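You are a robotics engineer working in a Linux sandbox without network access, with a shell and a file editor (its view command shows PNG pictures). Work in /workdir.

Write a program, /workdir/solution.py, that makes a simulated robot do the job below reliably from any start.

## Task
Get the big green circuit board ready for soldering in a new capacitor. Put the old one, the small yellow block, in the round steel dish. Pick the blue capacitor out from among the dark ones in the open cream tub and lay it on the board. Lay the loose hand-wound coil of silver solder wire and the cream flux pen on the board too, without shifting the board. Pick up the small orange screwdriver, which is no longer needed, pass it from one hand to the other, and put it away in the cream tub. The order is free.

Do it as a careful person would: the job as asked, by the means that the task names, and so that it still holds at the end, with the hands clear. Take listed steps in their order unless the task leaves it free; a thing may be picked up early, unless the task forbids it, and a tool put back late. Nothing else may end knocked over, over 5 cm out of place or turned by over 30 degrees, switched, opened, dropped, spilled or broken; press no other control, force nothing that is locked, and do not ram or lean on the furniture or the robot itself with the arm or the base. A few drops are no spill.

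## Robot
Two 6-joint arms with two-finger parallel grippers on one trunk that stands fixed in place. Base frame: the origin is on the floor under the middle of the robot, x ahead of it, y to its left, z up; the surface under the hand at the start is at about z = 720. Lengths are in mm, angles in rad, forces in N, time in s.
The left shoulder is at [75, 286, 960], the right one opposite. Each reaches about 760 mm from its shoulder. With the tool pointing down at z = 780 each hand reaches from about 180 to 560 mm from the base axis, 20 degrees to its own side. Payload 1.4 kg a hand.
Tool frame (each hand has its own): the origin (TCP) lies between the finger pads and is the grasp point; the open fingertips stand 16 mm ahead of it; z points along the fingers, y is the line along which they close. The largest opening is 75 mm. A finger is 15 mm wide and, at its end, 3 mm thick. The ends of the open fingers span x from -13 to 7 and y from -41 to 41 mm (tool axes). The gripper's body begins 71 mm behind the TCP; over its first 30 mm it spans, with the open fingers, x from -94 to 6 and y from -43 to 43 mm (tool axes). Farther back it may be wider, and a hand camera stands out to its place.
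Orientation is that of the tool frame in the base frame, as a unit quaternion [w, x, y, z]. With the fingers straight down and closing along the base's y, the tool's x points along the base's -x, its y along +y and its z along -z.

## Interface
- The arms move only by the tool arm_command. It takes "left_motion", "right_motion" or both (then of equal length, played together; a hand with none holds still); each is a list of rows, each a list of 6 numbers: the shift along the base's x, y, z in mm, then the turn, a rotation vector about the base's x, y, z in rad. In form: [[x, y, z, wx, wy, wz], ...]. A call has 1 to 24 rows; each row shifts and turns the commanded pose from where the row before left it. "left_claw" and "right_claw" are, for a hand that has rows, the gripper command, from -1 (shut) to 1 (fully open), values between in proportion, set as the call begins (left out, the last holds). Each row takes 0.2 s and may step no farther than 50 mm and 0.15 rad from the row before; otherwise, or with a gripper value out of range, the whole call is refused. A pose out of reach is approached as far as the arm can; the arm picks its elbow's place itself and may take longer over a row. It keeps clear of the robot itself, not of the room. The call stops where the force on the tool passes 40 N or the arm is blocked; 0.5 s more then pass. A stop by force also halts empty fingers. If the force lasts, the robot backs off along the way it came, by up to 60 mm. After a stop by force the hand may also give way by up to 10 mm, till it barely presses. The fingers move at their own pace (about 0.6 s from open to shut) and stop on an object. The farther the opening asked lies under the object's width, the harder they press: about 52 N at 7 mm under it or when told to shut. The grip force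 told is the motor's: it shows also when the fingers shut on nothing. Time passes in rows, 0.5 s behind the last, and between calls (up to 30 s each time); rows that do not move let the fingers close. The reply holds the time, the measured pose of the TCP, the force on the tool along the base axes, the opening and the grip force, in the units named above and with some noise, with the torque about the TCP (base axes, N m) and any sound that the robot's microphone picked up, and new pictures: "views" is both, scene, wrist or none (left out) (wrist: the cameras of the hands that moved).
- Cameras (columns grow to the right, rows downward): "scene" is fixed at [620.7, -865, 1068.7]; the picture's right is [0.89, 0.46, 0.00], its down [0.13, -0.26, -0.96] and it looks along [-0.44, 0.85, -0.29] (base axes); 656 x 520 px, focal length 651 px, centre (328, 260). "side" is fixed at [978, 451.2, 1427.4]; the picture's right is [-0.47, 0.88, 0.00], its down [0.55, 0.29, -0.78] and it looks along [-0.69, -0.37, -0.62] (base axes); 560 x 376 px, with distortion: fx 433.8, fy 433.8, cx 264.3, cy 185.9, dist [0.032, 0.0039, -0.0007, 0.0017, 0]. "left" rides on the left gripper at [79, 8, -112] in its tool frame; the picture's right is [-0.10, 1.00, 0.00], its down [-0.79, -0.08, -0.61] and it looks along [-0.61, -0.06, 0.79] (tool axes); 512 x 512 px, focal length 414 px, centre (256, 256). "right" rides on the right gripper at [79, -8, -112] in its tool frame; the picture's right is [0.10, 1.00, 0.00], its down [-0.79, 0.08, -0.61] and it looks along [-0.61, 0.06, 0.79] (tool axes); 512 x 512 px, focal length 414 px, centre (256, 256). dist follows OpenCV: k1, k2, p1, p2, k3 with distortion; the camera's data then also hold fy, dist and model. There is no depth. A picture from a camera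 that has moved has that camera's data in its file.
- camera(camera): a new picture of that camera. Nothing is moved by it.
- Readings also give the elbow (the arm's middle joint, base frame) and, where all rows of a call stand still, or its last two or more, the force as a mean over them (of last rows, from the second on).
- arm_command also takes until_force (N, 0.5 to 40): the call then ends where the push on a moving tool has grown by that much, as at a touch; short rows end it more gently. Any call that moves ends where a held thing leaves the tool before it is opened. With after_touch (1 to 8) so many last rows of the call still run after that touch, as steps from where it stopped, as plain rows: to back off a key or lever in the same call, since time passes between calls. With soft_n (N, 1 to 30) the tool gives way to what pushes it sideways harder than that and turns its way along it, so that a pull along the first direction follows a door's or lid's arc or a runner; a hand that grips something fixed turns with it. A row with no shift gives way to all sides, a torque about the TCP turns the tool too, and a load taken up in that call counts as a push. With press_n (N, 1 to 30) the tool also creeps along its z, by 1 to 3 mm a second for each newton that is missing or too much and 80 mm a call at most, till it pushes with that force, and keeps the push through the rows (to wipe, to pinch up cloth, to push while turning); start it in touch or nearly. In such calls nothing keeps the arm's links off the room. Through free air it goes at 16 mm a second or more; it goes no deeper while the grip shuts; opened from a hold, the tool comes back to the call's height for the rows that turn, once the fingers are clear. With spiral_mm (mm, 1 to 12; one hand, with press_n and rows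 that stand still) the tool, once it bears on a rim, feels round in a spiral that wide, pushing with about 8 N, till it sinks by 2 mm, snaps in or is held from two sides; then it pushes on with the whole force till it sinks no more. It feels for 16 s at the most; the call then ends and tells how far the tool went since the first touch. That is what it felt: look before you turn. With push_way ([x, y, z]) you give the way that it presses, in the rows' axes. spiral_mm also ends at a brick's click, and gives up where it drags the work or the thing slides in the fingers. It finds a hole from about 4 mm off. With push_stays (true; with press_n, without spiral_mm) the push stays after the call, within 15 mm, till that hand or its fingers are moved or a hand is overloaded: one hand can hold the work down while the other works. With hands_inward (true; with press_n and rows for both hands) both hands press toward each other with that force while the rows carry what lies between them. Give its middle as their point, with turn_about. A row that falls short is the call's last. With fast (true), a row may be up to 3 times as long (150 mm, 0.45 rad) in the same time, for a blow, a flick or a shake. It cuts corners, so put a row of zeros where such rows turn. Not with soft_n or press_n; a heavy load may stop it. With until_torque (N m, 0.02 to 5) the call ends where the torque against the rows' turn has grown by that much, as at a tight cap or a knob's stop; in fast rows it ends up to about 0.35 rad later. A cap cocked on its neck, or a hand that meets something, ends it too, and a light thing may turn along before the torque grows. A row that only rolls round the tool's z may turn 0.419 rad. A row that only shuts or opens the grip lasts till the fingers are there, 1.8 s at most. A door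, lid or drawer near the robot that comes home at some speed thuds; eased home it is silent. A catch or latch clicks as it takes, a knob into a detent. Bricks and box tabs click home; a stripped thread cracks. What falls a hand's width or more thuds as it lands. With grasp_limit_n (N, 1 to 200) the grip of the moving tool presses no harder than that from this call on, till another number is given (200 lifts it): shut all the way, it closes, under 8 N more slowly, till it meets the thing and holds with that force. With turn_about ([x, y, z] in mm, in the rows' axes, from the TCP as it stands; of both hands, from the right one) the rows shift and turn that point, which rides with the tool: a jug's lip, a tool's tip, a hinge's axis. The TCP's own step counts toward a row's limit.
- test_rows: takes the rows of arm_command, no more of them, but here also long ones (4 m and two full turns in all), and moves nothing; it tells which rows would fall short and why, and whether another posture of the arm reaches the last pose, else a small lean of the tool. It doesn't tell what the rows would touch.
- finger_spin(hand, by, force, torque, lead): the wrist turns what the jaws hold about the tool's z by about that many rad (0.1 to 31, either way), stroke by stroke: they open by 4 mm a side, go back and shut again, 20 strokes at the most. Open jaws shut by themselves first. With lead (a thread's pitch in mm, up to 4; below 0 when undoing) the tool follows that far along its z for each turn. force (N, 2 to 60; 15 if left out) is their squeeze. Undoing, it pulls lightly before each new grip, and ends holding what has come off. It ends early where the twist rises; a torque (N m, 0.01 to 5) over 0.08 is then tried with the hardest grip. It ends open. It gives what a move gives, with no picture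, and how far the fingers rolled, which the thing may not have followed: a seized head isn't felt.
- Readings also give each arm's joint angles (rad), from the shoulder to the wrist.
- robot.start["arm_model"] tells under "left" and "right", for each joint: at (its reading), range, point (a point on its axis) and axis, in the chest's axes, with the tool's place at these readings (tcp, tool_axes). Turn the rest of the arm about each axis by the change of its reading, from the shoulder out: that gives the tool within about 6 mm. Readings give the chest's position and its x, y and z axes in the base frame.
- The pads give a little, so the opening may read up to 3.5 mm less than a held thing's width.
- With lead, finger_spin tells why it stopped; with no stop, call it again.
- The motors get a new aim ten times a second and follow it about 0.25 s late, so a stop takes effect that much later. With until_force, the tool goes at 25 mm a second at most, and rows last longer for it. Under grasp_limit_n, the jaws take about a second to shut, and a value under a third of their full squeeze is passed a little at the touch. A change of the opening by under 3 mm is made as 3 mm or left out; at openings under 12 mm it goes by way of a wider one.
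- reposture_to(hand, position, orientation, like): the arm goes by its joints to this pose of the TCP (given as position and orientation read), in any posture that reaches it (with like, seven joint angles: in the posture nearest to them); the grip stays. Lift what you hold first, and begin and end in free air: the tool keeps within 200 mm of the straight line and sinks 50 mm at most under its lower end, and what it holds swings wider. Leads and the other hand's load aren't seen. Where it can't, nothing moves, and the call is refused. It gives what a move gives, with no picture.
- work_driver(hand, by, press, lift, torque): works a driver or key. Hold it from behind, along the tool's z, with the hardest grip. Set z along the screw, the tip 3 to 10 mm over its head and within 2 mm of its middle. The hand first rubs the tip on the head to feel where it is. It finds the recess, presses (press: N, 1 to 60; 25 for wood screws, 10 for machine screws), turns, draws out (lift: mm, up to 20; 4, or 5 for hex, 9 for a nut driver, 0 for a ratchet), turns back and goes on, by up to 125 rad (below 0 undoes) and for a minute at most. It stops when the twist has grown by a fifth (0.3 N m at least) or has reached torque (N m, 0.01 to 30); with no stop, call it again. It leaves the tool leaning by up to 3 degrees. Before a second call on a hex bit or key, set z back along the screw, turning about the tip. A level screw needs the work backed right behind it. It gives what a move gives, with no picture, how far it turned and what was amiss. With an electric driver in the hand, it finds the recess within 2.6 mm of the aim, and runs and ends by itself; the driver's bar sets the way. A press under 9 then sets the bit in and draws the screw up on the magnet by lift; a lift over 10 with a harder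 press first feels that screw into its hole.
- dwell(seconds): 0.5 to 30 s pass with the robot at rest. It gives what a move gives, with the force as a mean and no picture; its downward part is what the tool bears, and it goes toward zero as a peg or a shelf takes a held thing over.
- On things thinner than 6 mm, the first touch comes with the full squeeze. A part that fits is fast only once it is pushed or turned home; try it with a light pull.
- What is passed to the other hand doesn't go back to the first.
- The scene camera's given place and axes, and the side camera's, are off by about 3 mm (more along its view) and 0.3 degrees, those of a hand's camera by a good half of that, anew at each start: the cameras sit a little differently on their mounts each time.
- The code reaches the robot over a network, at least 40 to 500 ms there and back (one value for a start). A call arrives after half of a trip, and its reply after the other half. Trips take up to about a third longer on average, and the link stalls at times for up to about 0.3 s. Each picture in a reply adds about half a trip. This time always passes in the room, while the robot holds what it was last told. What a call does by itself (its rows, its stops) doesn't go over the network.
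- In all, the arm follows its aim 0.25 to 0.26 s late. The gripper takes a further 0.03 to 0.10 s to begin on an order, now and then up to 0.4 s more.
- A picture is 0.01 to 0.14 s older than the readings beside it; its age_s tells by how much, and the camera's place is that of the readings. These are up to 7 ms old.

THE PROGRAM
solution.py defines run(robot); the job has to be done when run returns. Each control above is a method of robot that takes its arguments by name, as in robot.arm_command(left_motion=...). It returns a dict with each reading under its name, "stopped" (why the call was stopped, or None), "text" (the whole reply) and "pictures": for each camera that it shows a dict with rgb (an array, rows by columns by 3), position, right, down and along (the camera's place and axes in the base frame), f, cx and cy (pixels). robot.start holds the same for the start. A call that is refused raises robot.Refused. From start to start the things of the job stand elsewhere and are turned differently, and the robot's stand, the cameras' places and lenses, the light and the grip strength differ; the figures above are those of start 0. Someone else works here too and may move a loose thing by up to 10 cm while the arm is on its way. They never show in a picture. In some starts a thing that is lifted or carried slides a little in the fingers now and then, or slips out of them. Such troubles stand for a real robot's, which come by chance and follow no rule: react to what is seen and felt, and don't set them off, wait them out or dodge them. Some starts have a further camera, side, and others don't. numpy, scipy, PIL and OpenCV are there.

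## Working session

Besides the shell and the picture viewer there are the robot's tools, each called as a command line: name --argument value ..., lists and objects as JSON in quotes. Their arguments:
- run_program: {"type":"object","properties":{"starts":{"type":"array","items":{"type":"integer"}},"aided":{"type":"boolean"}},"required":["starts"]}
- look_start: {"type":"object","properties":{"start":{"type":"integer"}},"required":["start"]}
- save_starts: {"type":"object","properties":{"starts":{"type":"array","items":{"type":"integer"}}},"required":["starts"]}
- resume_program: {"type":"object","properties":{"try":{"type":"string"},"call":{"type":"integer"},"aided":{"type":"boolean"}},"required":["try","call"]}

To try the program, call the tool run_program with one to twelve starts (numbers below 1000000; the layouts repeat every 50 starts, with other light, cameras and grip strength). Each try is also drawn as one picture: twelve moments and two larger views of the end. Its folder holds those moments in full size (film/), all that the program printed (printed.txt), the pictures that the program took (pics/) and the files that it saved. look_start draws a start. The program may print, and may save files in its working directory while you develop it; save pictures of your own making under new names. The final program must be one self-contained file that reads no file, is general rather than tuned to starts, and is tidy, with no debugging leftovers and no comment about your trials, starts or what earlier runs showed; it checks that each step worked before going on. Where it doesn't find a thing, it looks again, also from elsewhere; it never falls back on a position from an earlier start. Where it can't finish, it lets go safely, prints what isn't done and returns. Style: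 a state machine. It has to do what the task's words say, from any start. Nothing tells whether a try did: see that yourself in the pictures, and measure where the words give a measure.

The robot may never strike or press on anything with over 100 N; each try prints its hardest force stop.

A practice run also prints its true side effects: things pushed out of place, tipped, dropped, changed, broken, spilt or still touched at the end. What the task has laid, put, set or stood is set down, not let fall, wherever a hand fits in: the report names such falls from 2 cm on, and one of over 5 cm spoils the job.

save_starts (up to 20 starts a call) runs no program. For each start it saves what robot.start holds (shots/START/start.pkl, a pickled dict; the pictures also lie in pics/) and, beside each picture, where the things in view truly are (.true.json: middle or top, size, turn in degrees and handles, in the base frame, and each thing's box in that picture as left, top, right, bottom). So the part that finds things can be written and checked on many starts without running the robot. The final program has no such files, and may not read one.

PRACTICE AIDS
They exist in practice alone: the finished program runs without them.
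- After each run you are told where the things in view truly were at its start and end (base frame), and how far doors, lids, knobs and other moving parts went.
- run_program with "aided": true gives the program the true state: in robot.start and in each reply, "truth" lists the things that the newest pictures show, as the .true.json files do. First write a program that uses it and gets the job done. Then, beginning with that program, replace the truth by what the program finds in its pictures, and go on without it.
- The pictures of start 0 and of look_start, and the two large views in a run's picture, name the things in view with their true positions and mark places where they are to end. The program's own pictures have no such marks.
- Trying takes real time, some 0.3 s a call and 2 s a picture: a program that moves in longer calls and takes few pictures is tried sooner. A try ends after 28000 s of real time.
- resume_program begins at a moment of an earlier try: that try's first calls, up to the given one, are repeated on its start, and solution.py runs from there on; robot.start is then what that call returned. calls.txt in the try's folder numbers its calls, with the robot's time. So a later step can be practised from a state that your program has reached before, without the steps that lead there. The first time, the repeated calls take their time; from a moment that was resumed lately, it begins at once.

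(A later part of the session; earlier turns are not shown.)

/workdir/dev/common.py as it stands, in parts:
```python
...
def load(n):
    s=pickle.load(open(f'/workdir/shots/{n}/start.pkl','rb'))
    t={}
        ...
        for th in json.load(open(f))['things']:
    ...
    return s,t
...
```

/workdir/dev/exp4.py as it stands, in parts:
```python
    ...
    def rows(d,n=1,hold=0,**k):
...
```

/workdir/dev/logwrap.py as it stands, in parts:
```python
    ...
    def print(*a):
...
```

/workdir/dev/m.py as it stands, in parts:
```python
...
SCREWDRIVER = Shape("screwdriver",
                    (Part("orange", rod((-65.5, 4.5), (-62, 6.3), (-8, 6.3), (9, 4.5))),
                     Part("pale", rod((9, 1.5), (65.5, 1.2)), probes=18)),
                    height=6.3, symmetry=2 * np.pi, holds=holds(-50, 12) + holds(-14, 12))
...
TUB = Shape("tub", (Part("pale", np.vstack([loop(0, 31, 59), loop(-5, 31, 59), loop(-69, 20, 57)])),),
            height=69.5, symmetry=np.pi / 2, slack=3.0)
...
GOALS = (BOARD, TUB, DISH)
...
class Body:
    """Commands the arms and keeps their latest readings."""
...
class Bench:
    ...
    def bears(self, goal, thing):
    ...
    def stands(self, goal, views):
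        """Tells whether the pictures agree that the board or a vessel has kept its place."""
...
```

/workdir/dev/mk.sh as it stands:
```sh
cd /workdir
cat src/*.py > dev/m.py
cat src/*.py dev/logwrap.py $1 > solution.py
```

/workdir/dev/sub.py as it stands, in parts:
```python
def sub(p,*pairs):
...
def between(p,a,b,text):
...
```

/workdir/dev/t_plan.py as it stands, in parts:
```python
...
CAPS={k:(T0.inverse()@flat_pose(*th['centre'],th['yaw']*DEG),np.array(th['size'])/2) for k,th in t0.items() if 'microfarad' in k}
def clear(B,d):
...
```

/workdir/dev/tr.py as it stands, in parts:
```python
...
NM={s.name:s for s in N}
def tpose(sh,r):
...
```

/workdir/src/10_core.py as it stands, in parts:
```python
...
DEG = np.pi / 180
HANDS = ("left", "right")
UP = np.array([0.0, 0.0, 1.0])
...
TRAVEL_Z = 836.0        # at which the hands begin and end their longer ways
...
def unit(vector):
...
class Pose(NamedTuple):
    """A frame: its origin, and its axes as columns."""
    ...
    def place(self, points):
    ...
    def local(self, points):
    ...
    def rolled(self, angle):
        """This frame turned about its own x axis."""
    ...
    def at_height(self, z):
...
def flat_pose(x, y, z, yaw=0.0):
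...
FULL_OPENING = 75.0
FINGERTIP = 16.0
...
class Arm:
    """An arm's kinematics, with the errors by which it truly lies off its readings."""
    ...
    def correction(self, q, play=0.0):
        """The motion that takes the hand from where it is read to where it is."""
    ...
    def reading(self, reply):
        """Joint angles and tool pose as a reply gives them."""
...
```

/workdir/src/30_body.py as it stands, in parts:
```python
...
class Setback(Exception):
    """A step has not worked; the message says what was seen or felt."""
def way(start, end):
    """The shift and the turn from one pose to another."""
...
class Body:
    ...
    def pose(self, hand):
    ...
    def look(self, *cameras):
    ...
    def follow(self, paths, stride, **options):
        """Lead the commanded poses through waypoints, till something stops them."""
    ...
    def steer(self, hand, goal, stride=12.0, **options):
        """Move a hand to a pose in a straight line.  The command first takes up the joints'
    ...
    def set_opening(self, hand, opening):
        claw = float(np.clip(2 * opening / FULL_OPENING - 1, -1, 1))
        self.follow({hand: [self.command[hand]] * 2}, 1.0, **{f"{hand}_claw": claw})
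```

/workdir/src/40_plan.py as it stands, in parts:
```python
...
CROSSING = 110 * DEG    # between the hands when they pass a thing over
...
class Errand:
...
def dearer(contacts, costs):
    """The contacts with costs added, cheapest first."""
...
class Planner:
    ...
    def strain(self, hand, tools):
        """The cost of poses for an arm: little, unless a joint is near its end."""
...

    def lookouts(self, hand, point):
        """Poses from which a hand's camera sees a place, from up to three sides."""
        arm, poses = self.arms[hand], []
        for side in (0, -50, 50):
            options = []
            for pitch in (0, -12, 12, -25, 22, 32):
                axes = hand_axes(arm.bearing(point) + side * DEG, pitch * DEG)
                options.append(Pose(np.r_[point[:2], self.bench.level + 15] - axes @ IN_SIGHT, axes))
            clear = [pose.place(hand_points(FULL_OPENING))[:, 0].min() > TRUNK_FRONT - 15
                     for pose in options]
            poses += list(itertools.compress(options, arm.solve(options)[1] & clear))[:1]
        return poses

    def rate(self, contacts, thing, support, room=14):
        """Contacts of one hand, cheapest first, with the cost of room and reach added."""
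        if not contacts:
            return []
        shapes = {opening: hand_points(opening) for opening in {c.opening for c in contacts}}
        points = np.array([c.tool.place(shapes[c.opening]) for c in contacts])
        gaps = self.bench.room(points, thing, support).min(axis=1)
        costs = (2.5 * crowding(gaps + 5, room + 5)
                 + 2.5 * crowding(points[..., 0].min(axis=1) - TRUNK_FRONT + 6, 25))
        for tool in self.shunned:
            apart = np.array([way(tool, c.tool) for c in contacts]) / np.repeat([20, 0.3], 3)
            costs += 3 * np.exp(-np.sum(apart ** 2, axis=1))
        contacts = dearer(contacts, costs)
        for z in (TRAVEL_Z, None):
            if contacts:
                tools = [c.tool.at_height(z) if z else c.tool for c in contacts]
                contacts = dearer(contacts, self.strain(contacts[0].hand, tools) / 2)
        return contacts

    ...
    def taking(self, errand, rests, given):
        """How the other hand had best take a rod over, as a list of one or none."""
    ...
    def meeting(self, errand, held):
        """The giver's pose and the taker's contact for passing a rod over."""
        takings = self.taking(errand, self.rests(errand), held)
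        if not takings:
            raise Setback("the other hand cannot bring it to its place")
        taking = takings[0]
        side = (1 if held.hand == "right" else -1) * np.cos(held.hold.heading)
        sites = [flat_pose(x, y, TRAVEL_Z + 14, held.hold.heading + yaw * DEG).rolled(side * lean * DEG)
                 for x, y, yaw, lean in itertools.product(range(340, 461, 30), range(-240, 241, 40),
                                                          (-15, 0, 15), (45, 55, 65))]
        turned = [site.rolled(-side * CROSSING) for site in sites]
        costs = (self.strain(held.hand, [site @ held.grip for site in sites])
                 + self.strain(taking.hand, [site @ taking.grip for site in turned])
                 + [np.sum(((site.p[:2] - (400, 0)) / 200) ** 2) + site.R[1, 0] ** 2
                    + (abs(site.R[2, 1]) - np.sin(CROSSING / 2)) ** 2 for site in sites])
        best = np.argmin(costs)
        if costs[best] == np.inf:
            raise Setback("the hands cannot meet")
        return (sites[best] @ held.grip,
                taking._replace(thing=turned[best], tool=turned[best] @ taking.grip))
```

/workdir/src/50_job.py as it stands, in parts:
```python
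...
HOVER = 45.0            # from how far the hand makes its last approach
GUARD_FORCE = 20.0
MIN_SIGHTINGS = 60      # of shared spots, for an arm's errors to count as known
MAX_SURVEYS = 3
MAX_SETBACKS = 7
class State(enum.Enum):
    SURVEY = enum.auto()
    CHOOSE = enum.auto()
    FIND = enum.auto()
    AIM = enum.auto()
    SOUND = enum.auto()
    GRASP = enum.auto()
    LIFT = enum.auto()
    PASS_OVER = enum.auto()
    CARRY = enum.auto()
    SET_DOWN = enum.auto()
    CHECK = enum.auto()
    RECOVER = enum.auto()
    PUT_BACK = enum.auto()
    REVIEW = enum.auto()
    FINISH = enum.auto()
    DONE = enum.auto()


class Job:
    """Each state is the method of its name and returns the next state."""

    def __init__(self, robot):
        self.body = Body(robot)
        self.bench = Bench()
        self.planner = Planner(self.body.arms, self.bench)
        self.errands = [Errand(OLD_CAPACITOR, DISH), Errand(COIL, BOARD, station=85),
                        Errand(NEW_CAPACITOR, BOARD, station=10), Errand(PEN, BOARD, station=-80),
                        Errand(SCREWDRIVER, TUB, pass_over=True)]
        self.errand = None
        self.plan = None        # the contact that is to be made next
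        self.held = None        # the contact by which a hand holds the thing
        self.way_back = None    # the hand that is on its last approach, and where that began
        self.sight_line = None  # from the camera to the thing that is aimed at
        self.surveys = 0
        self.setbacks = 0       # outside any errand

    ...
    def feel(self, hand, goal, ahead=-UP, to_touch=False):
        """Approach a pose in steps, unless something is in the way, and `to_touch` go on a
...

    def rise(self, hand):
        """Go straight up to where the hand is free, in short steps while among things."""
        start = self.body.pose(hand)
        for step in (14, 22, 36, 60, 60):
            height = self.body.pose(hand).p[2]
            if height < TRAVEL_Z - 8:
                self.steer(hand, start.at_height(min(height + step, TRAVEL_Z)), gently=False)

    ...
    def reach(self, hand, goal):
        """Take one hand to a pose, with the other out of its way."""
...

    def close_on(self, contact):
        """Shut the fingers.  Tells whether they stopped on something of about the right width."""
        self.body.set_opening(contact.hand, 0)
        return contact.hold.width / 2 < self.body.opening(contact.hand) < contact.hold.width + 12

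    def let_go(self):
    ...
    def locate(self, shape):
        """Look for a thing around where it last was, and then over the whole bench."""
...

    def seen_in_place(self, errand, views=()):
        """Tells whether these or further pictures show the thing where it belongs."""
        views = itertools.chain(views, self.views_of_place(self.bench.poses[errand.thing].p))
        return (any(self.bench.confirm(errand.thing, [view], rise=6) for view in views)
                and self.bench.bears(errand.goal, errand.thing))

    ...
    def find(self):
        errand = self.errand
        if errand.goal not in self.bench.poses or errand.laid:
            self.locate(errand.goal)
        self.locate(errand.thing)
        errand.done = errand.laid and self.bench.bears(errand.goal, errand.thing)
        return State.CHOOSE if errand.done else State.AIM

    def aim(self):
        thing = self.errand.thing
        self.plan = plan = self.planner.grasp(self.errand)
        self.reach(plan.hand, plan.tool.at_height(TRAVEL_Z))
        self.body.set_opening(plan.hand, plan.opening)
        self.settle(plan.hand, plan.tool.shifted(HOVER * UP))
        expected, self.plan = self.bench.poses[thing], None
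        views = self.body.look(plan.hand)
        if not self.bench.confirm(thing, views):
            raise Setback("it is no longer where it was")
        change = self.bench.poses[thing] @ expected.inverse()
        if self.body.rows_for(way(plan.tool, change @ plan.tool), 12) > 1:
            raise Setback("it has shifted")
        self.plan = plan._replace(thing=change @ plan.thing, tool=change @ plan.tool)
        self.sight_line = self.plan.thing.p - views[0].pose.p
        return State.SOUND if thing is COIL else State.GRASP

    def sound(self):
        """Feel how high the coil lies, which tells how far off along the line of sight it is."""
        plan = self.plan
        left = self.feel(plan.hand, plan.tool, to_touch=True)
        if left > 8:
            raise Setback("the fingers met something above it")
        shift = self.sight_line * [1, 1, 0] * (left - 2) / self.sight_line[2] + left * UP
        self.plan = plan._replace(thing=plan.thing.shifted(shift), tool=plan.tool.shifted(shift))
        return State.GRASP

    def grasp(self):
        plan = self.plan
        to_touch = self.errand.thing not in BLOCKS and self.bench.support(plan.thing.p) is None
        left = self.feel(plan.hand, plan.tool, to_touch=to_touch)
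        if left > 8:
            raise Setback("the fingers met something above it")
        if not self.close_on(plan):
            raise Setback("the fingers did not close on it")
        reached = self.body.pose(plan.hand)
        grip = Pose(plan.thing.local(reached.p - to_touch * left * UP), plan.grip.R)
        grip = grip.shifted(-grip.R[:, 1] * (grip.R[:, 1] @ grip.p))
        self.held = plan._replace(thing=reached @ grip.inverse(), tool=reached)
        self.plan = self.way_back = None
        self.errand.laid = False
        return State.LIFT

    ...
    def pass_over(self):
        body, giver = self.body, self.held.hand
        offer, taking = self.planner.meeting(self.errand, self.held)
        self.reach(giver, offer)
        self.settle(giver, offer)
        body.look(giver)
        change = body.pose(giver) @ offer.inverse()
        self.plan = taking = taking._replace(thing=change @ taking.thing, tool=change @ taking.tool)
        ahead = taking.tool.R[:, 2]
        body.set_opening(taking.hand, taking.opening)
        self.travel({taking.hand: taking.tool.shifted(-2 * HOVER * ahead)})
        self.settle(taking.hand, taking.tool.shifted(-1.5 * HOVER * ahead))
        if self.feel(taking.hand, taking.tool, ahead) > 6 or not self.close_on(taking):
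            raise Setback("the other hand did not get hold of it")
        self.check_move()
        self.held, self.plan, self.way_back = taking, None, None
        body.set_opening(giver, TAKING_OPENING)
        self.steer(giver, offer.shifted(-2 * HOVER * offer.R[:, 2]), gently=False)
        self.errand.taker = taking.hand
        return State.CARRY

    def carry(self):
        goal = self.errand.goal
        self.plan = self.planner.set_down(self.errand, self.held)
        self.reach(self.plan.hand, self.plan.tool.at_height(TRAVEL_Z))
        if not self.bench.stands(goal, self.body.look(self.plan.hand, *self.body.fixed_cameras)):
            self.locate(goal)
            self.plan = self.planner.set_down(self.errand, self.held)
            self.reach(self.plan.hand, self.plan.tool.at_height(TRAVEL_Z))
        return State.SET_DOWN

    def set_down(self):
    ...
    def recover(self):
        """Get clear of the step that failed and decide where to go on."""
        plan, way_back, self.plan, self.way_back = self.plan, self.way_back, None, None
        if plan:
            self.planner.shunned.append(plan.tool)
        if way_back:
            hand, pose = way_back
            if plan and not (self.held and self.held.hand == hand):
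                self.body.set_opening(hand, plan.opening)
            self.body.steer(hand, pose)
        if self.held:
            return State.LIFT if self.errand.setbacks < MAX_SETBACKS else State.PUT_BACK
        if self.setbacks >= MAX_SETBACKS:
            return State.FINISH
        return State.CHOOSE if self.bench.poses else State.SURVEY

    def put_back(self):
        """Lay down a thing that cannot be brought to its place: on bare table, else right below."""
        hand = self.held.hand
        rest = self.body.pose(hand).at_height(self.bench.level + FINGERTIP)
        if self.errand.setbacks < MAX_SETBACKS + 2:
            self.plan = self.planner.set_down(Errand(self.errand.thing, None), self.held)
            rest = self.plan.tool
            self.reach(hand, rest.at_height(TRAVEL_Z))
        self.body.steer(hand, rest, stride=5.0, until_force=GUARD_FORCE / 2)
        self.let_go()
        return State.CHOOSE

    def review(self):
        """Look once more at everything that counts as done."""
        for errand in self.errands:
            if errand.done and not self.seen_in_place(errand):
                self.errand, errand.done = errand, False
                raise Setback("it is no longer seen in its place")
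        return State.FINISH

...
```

View /workdir/dev/a.png

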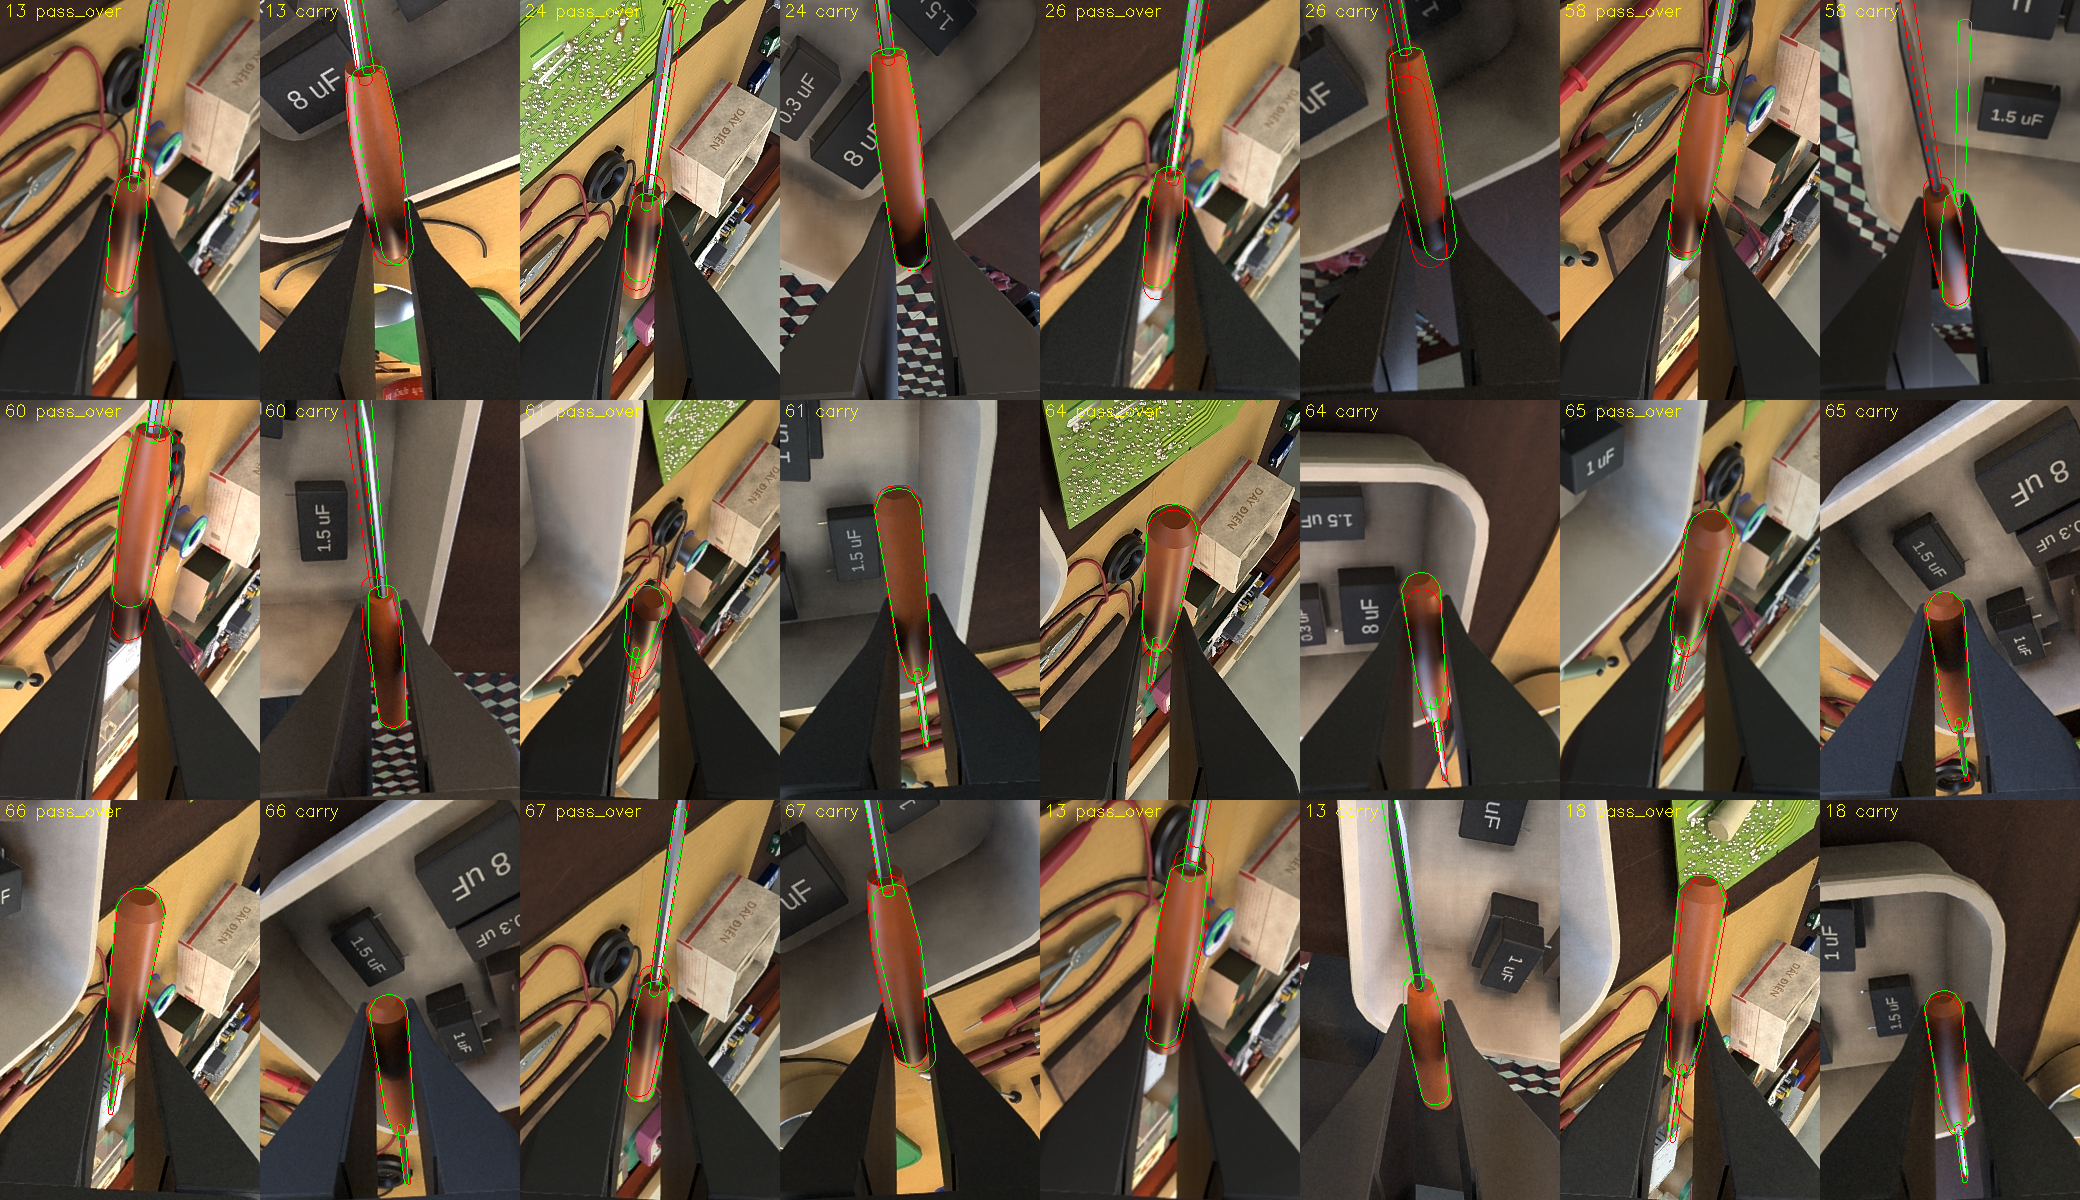

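```bash
cd /workdir/dev && cat t_plan.py t_maps.py sub.py; ls
```

```text
from common import *; from m import *; from t_see import N,truth
import time,sys
def true_bench(n):
    s,t=load(n); B=Bench()
    for sh in N: B.poses[sh]=truth(sh,t)
    P=B.poses[BOARD]; B.poses[BOARD]=Pose(P.p,P.R@turn([0.077,-0.036,0]))
    M=np.load('maps.npy'); B.clutter,B.heaps=M[n%len(M)]
    return {h:Arm(h,s) for h in HANDS},B
t0=load(0)[1]; T0=truth(TUB,t0)
CAPS={k:(T0.inverse()@flat_pose(*th['centre'],th['yaw']*DEG),np.array(th['size'])/2) for k,th in t0.items() if 'microfarad' in k}
def clear(B,d):
    tub=B.poses[TUB]; H=tub.local(d.tool.place(hand_points(d.opening))); R=tub.local(d.thing.place(np.outer(np.linspace(-65,65,30),[1,0,0])))
    tall=[v for k,v in CAPS.items() if 'one m' in k or 'four' in k]
    return ' H%.0f R%.0f W%.0f'%(min(box_gap(P.local(H),h).min() for P,h in tall),min(box_gap(P.local(R)[:,:2],h[:2]).min() for P,h in tall),WALLS[TUB].gap(H,True).min())
def ang(tool):
    return np.array(Rotation.from_matrix(tool.R@np.diag([-1,1,-1])).as_euler('ZXY',degrees=True)*[1,1,-1]).round()[[0,2,1]].astype(int)
if __name__=='__main__':
  for n in range(int(sys.argv[1]),int(sys.argv[2])):
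    A,B=true_bench(n); P=Planner(A,B); out=[]; t0=time.time()
    for e in [e for e in [Errand(COIL,BOARD,90),Errand(NEW_CAPACITOR,BOARD,10),Errand(PEN,BOARD,-90),Errand(OLD_CAPACITOR,DISH),Errand(SCREWDRIVER,TUB,pass_over=True)] if len(sys.argv)<4 or e.thing.name[:3] in sys.argv[3]]:
        if e.goal is TUB and B.support(B.poses[NEW_CAPACITOR].p) is TUB: del B.poses[NEW_CAPACITOR]
        try:
            g=P.grasp(e); txt="%s%.1f%s@%d"%(g.hand[0],g.cost,ang(g.tool),g.hold.along)
            if g.passing:
                _,g=P.meeting(e,g); txt+=' %d'%g.hold.along
            d=P.set_down(e,g); B.poses[e.thing]=d.thing
            txt+='>%.1f%s'%(d.cost,B.floor(e.goal).local(d.thing.place([d.hold.along,0,0])).round().astype(int))
            if e.thing in RODS: txt+=str(ang(d.tool))+(clear(B,d) if e.goal is TUB else '')
        except Setback as x: txt='FAIL '+str(x)
        out.append(' '.join(txt.split()))
    print(n,' | '.join(out),'%.0fs'%(time.time()-t0))
from replay import *
M=[]
for r in runs('013*')+runs('012*'):
    S=states(r,('survey',)); V=S[0].views; B=S[1].bench; B.poses[TUB]=TUB.turned_like(B.poses[TUB],V[0].truth[TUB]); B.map_clutter(V); M.append([B.clutter,B.heaps])
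np.save('maps.npy',M)
def sub(p,*pairs):
    p='/workdir/src/'+p
    s=open(p).read()
    for a,b in pairs:
        assert s.count(a)==1,(p,a,s.count(a))
        s=s.replace(a,b)
    open(p,'w').write(s)
def between(p,a,b,text):
    p='/workdir/src/'+p
    s=open(p).read(); i=s.index(a); j=s.index(b,i) if b else len(s)
    open(p,'w').write(s[:i]+text+s[j:])
a.png
b.png
ba.py
ba_003_start0.pkl
ba_004_start3.pkl
ba_004_start6.pkl
c.png
cache
col.py
common.py
exp1.py
exp2.py
exp3.py
exp4.py
exp5.py
exp6.py
exp_head.py
fit.py
kin.py
lag.py
lag2.py
lag3.py
lag4.py
lag5.py
lag6.py
logwrap.py
m.py
maps.npy
mask.py
mask_left.npy
mask_right.npy
meas.py
mk.sh
o1.txt
o2.txt
o3.txt
o6.txt
old
pics.py
replay.py
sub.py
t_c.py
t_d.py
t_e.py
t_f.py
t_g.py
t_h.py
t_hand.py
t_heap.py
t_i.py
t_j.py
t_k.py
t_l.py
t_m.py
t_maps.py
t_n.py
t_o.py
t_plan.py
t_s.py
t_see.py
t_slide.py
t_x.py
tr.py
vis.py
watch.py
why.py
```

```bash
cd /workdir/dev && cat > t_fall.py <<'E'
from tr import *
for run in sum((runs(p) for p in sys.argv[1:]),[]):
    L=pickle.load(open(f'/workdir/runs/{run}/log.pkl','rb')); A={h:Arm(h,L[0][2]) for h in HANDS}; out=[]; C=[e for e in L if e[0] in('state','arm_command')]
    for i,(n,k,r) in enumerate(C):
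        if n=='state':
            st=k
            for h in HANDS: A[h].errors=k['errors'][h]
            continue
        if st['name']=='set_down' and st['plan']['hand']+'_claw' in k:
            h=st['plan']['hand']; sh=NM[st['thing']]; q,P=A[h].reading(prev); P=A[h].correction(q)@P
            nx=[e for e in C[i+1:i+5] if e[0]=='arm_command'][-1][2]; T0=tpose(sh,prev)[0]; T1=tpose(sh,nx)[0]
            t='%s %.0f'%(sh.name[:3],T0.p[2]-T1.p[2])
            if sh is SCREWDRIVER:
                tub=tpose(TUB,prev)[0]; pl=Pose(*st['plan']['thing']); tl=Pose(*st['plan']['tool'])
                t+=' (z%.0f early %.0f planned %.0f lean %.0f at %s yaw %.0f)'%(T1.p[2],P.p[2]-tl.p[2],pl.p[2]-6.3-(st['poses']['tub'][0][2]-66.5),np.arcsin(tl.R[2,1])/DEG,tub.local(T0.place([st['plan']['hold'][0],0,0]))[:2].round(),((T0.yaw-tub.yaw)/DEG+90)%180-90)
            out.append(t)
        prev=r
    print(run,*out)
E
python t_fall.py '013*' '014*'; python - <<'E'
from t_plan import *
for k,(P,h) in CAPS.items(): print(k,P.p.round(),round(P.yaw/DEG),2*h)
E
```

```text
013_start13 yel 7 coi 7 blu 6 flu 8 scr 11 (z729 early 1 planned 12 lean -10 at [53. 15.] yaw -80)
013_start18 yel 3 coi 4 blu 8 flu 2 scr 6 (z729 early 0 planned 11 lean 10 at [55. 55.] yaw -85)
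013_start22 yel 5 coi 6 blu 8 flu 1 scr 13 (z729 early 4 planned 12 lean -10 at [54. 13.] yaw -85)
013_start24 yel 6 coi 8 blu 5 flu 6 scr 9 (z729 early -1 planned 11 lean 10 at [53. 49.] yaw -85)
013_start26 yel 9 coi 3 blu 1 flu 6 scr 4 (z729 early -2 planned 12 lean 10 at [ 55. -42.] yaw 89)
013_start29 yel 9 coi 6 blu 8 flu 3 scr 12 (z729 early 7 planned 11 lean 10 at [52. 25.] yaw -79)
013_start33 yel 5 coi 4 blu 6 flu 7 scr 3 (z739 early 7 planned 8 lean -0 at [ 16. -51.] yaw 80)
013_start58 yel 6 coi 0 blu 6 flu 2 scr 11 (z729 early -0 planned 12 lean -10 at [ 11. -52.] yaw 10)
014_start13 yel 7 coi 7 blu 8 flu 8 scr 16 (z729 early 12 planned 10 lean -0 at [  2. -49.] yaw 65)
014_start24 yel 8 coi 8 blu 7 flu 6 scr 14 (z739 early 15 planned 11 lean 10 at [ -8. -33.] yaw 50)
014_start26 yel 9 coi 2 blu 8 flu 6 scr 3 (z740 early 6 planned 12 lean 10 at [ 12. -44.] yaw 70)
014_start58 yel 7 coi 2 blu 5 flu 1 scr 17 (z729 early 8 planned 12 lean -10 at [ 15. -48.] yaw 10)
014_start60 yel 4 coi 0 blu 5 flu 12 scr 23 (z729 early 12 planned 11 lean 10 at [56. -8.] yaw -80)
014_start61 yel 2 coi 4 blu 5 flu 5 scr 13 (z729 early 5 planned 11 lean 10 at [53.  9.] yaw -84)
014_start64 yel 7 coi 6 blu 9 flu 4 scr 10 (z729 early 1 planned 11 lean 10 at [ 58. -52.] yaw 9)
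014_start65 yel 7 coi 3 blu 8 flu 5 scr 4 (z739 early 9 planned 8 lean -0 at [ 10. -45.] yaw 65)
014_start66 yel 5 coi 4 blu 8 flu 5 scr 14 (z729 early 6 planned 8 lean -0 at [  9. -44.] yaw 65)
014_start67 yel 8 coi 4 blu 3 flu 1 scr 4 (z739 early 5 planned 12 lean 10 at [ 12. -46.] yaw 70)
brown four microfarad capacitor [-36.  50. -34.] 72 [42. 28. 20.]
black one microfarad capacitor [ 14.  50. -38.] 82 [34. 22. 18.]
brown five microfarad capacitor [-27.  48. -56.] 80 [44. 30. 22.]
black two microfarad capacitor [ 18.  52. -56.] 85 [38. 26. 20.]
black point-three microfarad capacitor [-31.   1. -58.] 2 [40. 24. 18.]
black eight microfarad capacitor [-25. -40. -56.] 0 [50. 36. 20.]
black one-point-five microfarad capacitor [ 38. -19. -60.] 90 [40. 26. 14.]
```

```bash
cd /workdir/dev && cp -r ../src old/src_014 && python - <<'E'
from sub import *
sub('30_body.py',
('''        claw = float(np.clip(2 * opening / FULL_OPENING - 1, -1, 1))
        self.follow({hand: [self.command[hand]] * 2}, 1.0, **{f"{hand}_claw": claw})
''','''        """Move the fingers; a stop by force halts them, so the order is then repeated."""
        claw = float(np.clip(2 * opening / FULL_OPENING - 1, -1, 1))
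        for _ in range(3):
            self.follow({hand: [self.command[hand]] * 2}, 1.0, **{f"{hand}_claw": claw})
            if not self.reply["stopped"]:
                break
'''))
sub('40_plan.py',
('''    def lookouts(self, hand, point):''','''    def distrust(self, tools):
        """The cost of tool poses that are like those at which a step has failed."""
        costs = np.zeros(len(tools))
        for failed in self.shunned:
            apart = np.array([way(failed, tool) for tool in tools]) / np.repeat([20, 0.3], 3)
            costs += 3 * np.exp(-np.sum(apart ** 2, axis=1))
        return costs

    def lookouts(self, hand, point):'''),
('''        for tool in self.shunned:
            apart = np.array([way(tool, c.tool) for c in contacts]) / np.repeat([20, 0.3], 3)
            costs += 3 * np.exp(-np.sum(apart ** 2, axis=1))
        contacts = dearer(contacts, costs)
''','''        contacts = dearer(contacts, costs + self.distrust([c.tool for c in contacts]))
'''))
between('40_plan.py','        side = (1 if held.hand == "right"',None,'''        side = (1 if held.hand == "right" else -1) * np.cos(held.hold.heading)
        choices = itertools.product(range(340, 461, 30), range(-240, 241, 40),
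                                    np.array([-15, 0, 15]) * DEG, np.array([45, 55, 65]) * DEG)
        sites = [flat_pose(x, y, TRAVEL_Z + 14, held.hold.heading + yaw).rolled(side * lean)
                 for x, y, yaw, lean in choices]
        turned = [site.rolled(-side * CROSSING) for site in sites]
        offers = [site @ held.grip for site in sites]
        tools = [site @ taking.grip for site in turned]
        costs = (self.strain(held.hand, offers) + self.strain(taking.hand, tools)
                 + self.distrust(tools)
                 + [np.sum(((site.p[:2] - (400, 0)) / 200) ** 2) + site.R[1, 0] ** 2
                    + (abs(site.R[2, 1]) - np.sin(CROSSING / 2)) ** 2 for site in sites])
        best = np.argmin(costs)
        if costs[best] == np.inf:
            raise Setback("the hands cannot meet")
        return offers[best], taking._replace(thing=turned[best], tool=tools[best])


''')
sub('50_job.py',
('''    PUT_BACK = enum.auto()
''','''    PUT_ASIDE = enum.auto()
    LET_DOWN = enum.auto()
'''),
('''class Job:
''','''# What is tried, one after the other, when steps fail with a thing in the hand.
REMEDIES = (State.LIFT, State.LIFT, State.PUT_ASIDE, State.PUT_ASIDE, State.LET_DOWN)


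class Job:
'''),
('''        self.way_back = None    # the hand that is''','''        self.remedies = []      # that are left for this hold
        self.way_back = None    # the hand that is'''),
('''    def rise(self, hand):''','''    def come_down(self, plan, to_touch):
        """Lower the open fingers round a thing.  Returns how far above the plan they stop."""
        left = self.feel(plan.hand, plan.tool, to_touch=to_touch)
        if left > 8:
            raise Setback("the fingers met something above it")
        return left

    def rise(self, hand):'''),
('''        left = self.feel(plan.hand, plan.tool, to_touch=True)
        if left > 8:
            raise Setback("the fingers met something above it")
        shift = self.sight_line * [1, 1, 0] * (left - 2) / self.sight_line[2] + left * UP
''','''        left = self.come_down(plan, to_touch=True)
        shift = (self.sight_line * left / self.sight_line[2]
                 + COIL_LEAD * unit(self.sight_line * [1, 1, 0]))
'''),
('''GUARD_FORCE = 20.0
''','''COIL_LEAD = 5.0         # how far beyond its middle the coil is gripped, lest it squeeze out ahead
GUARD_FORCE = 20.0
'''),
('''        left = self.feel(plan.hand, plan.tool, to_touch=to_touch)
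        if left > 8:
            raise Setback("the fingers met something above it")
        if not self.close_on''','''        left = self.come_down(plan, to_touch)
        if not self.close_on'''),
('''        self.errand.laid = False
''','''        self.errand.laid, self.remedies = False, list(REMEDIES)
'''),
('''        body.look(giver)
''',''),
('''    def seen_in_place(''','''    def has_stayed(self, goal, *cameras):
        """Tells whether the board or a vessel is where it was; if not, it is looked for."""
        stayed = goal in self.bench.poses and self.bench.stands(
            goal, self.body.look(*cameras, *self.body.fixed_cameras))
        if not stayed:
            self.locate(goal)
        return stayed

    def seen_in_place('''),
('''        errand = self.errand
        if errand.goal not in self.bench.poses or errand.laid:
            self.locate(errand.goal)
        self.locate(errand.thing)
        errand.done = errand.laid and self.bench.bears(errand.goal, errand.thing)
''','''        errand, bench = self.errand, self.bench
        support = bench.support(bench.poses[errand.thing].p) if errand.thing in bench.poses else None
        for goal in GOALS:
            if goal is support or goal is errand.goal and goal not in bench.poses:
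                self.has_stayed(goal, *HANDS)
        self.locate(errand.thing)
        errand.done = errand.laid and bench.bears(errand.goal, errand.thing)
'''),
('''        goal = self.errand.goal
        self.plan = self.planner.set_down(self.errand, self.held)
        self.reach(self.plan.hand, self.plan.tool.at_height(TRAVEL_Z))
        if not self.bench.stands(goal, self.body.look(self.plan.hand, *self.body.fixed_cameras)):
            self.locate(goal)
            self.plan = self.planner.set_down(self.errand, self.held)
            self.reach(self.plan.hand, self.plan.tool.at_height(TRAVEL_Z))
''','''        self.head_for(self.planner.set_down(self.errand, self.held))
        if not self.has_stayed(self.errand.goal, self.held.hand):
            self.head_for(self.planner.set_down(self.errand, self.held))
'''),
('''    def close_on(''','''    def head_for(self, contact):
        self.plan = contact
        self.reach(contact.hand, contact.tool.at_height(TRAVEL_Z))

    def close_on('''),
('''        thing = self.errand.thing
        self.plan = plan = self.planner.grasp(self.errand)
        self.reach(plan.hand, plan.tool.at_height(TRAVEL_Z))
''','''        thing, plan = self.errand.thing, self.planner.grasp(self.errand)
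        self.head_for(plan)
'''),
('''            return State.LIFT if self.errand.setbacks < MAX_SETBACKS else State.PUT_BACK
''','''            return self.remedies.pop(0) if self.remedies else State.FINISH
'''))
between('50_job.py','    def put_back(','    def review(','''    def put_aside(self):
        """Bring the thing over bare table, from where it can be taken anew."""
        self.head_for(self.planner.set_down(Errand(self.errand.thing, None), self.held))
        return State.LET_DOWN

    def let_down(self):
        """Lower the thing till it is borne, and let go of it."""
        hand, self.plan = self.held.hand, None
        rest = self.body.pose(hand).at_height(self.bench.level + FINGERTIP)
        self.body.steer(hand, rest, stride=5.0, until_force=GUARD_FORCE / 2)
        self.let_go()
        return State.CHOOSE

''')
E
sh mk.sh; awk 'length>100{print FILENAME": "FNR": "length}' ../src/*.py
```

```text
../src/25_see.py: 85: 102
../src/25_see.py: 196: 103
../src/35_bench.py: 62: 101
../src/35_bench.py: 69: 102
../src/35_bench.py: 161: 101
../src/40_plan.py: 109: 101
../src/40_plan.py: 173: 102
../src/40_plan.py: 211: 101
../src/50_job.py: 140: 106
../src/50_job.py: 210: 101
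../src/50_job.py: 228: 101
```

```bash
cd /workdir/dev && cat mk.sh && cat > inject.py <<'E'


def _inject():
    rng=[None]; left={}
    _follow=Body.follow; job=[None]
    _init=Job.__init__
    class R:
        def __init__(s,robot): s.r=robot
        def __getattr__(s,n): return getattr(s.r,n)
        def arm_command(s,**k):
            J=job[0]
            if J.held and J.held.hand+'_motion' in k and J.held.hand+'_claw' not in k and 'until_force' not in k:
                h=J.held.hand; rows=k[h+'_motion']; t=J.errand.thing
                n=left.setdefault(t,int(rng[0].integers(6,65 if t is SCREWDRIVER else 36)))
                left[t]-=len(rows)
                if 0<n<=len(rows):
                    s.r.arm_command(**{h+'_motion':rows[:n]})
                    s.r.arm_command(**{h+'_motion':[[0]*6],h+'_claw':min(1,(J.held.hold.width+8)/37.5-1)})
                    r=dict(s.r.arm_command(**{h+'_motion':[[0]*6]*2,h+'_claw':-1})); r['stopped']='injected'
                    return r
            return s.r.arm_command(**k)
    def init(self,robot):
        job[0]=self; left.clear(); rng[0]=np.random.default_rng(int(abs(robot.start['pictures']['scene']['position'][0])*1000))
        _init(self,R(robot))
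    Job.__init__=init
_inject()
E
cat > mk.sh <<'E'
cd /workdir; cat src/*.py > dev/m.py; cat src/*.py dev/logwrap.py ${1:+dev/$1.py} > solution.py
E
sh mk.sh inject; python -c "import m"
```

```text
cd /workdir
cat src/*.py > dev/m.py
cat src/*.py dev/logwrap.py $1 > solution.py
```

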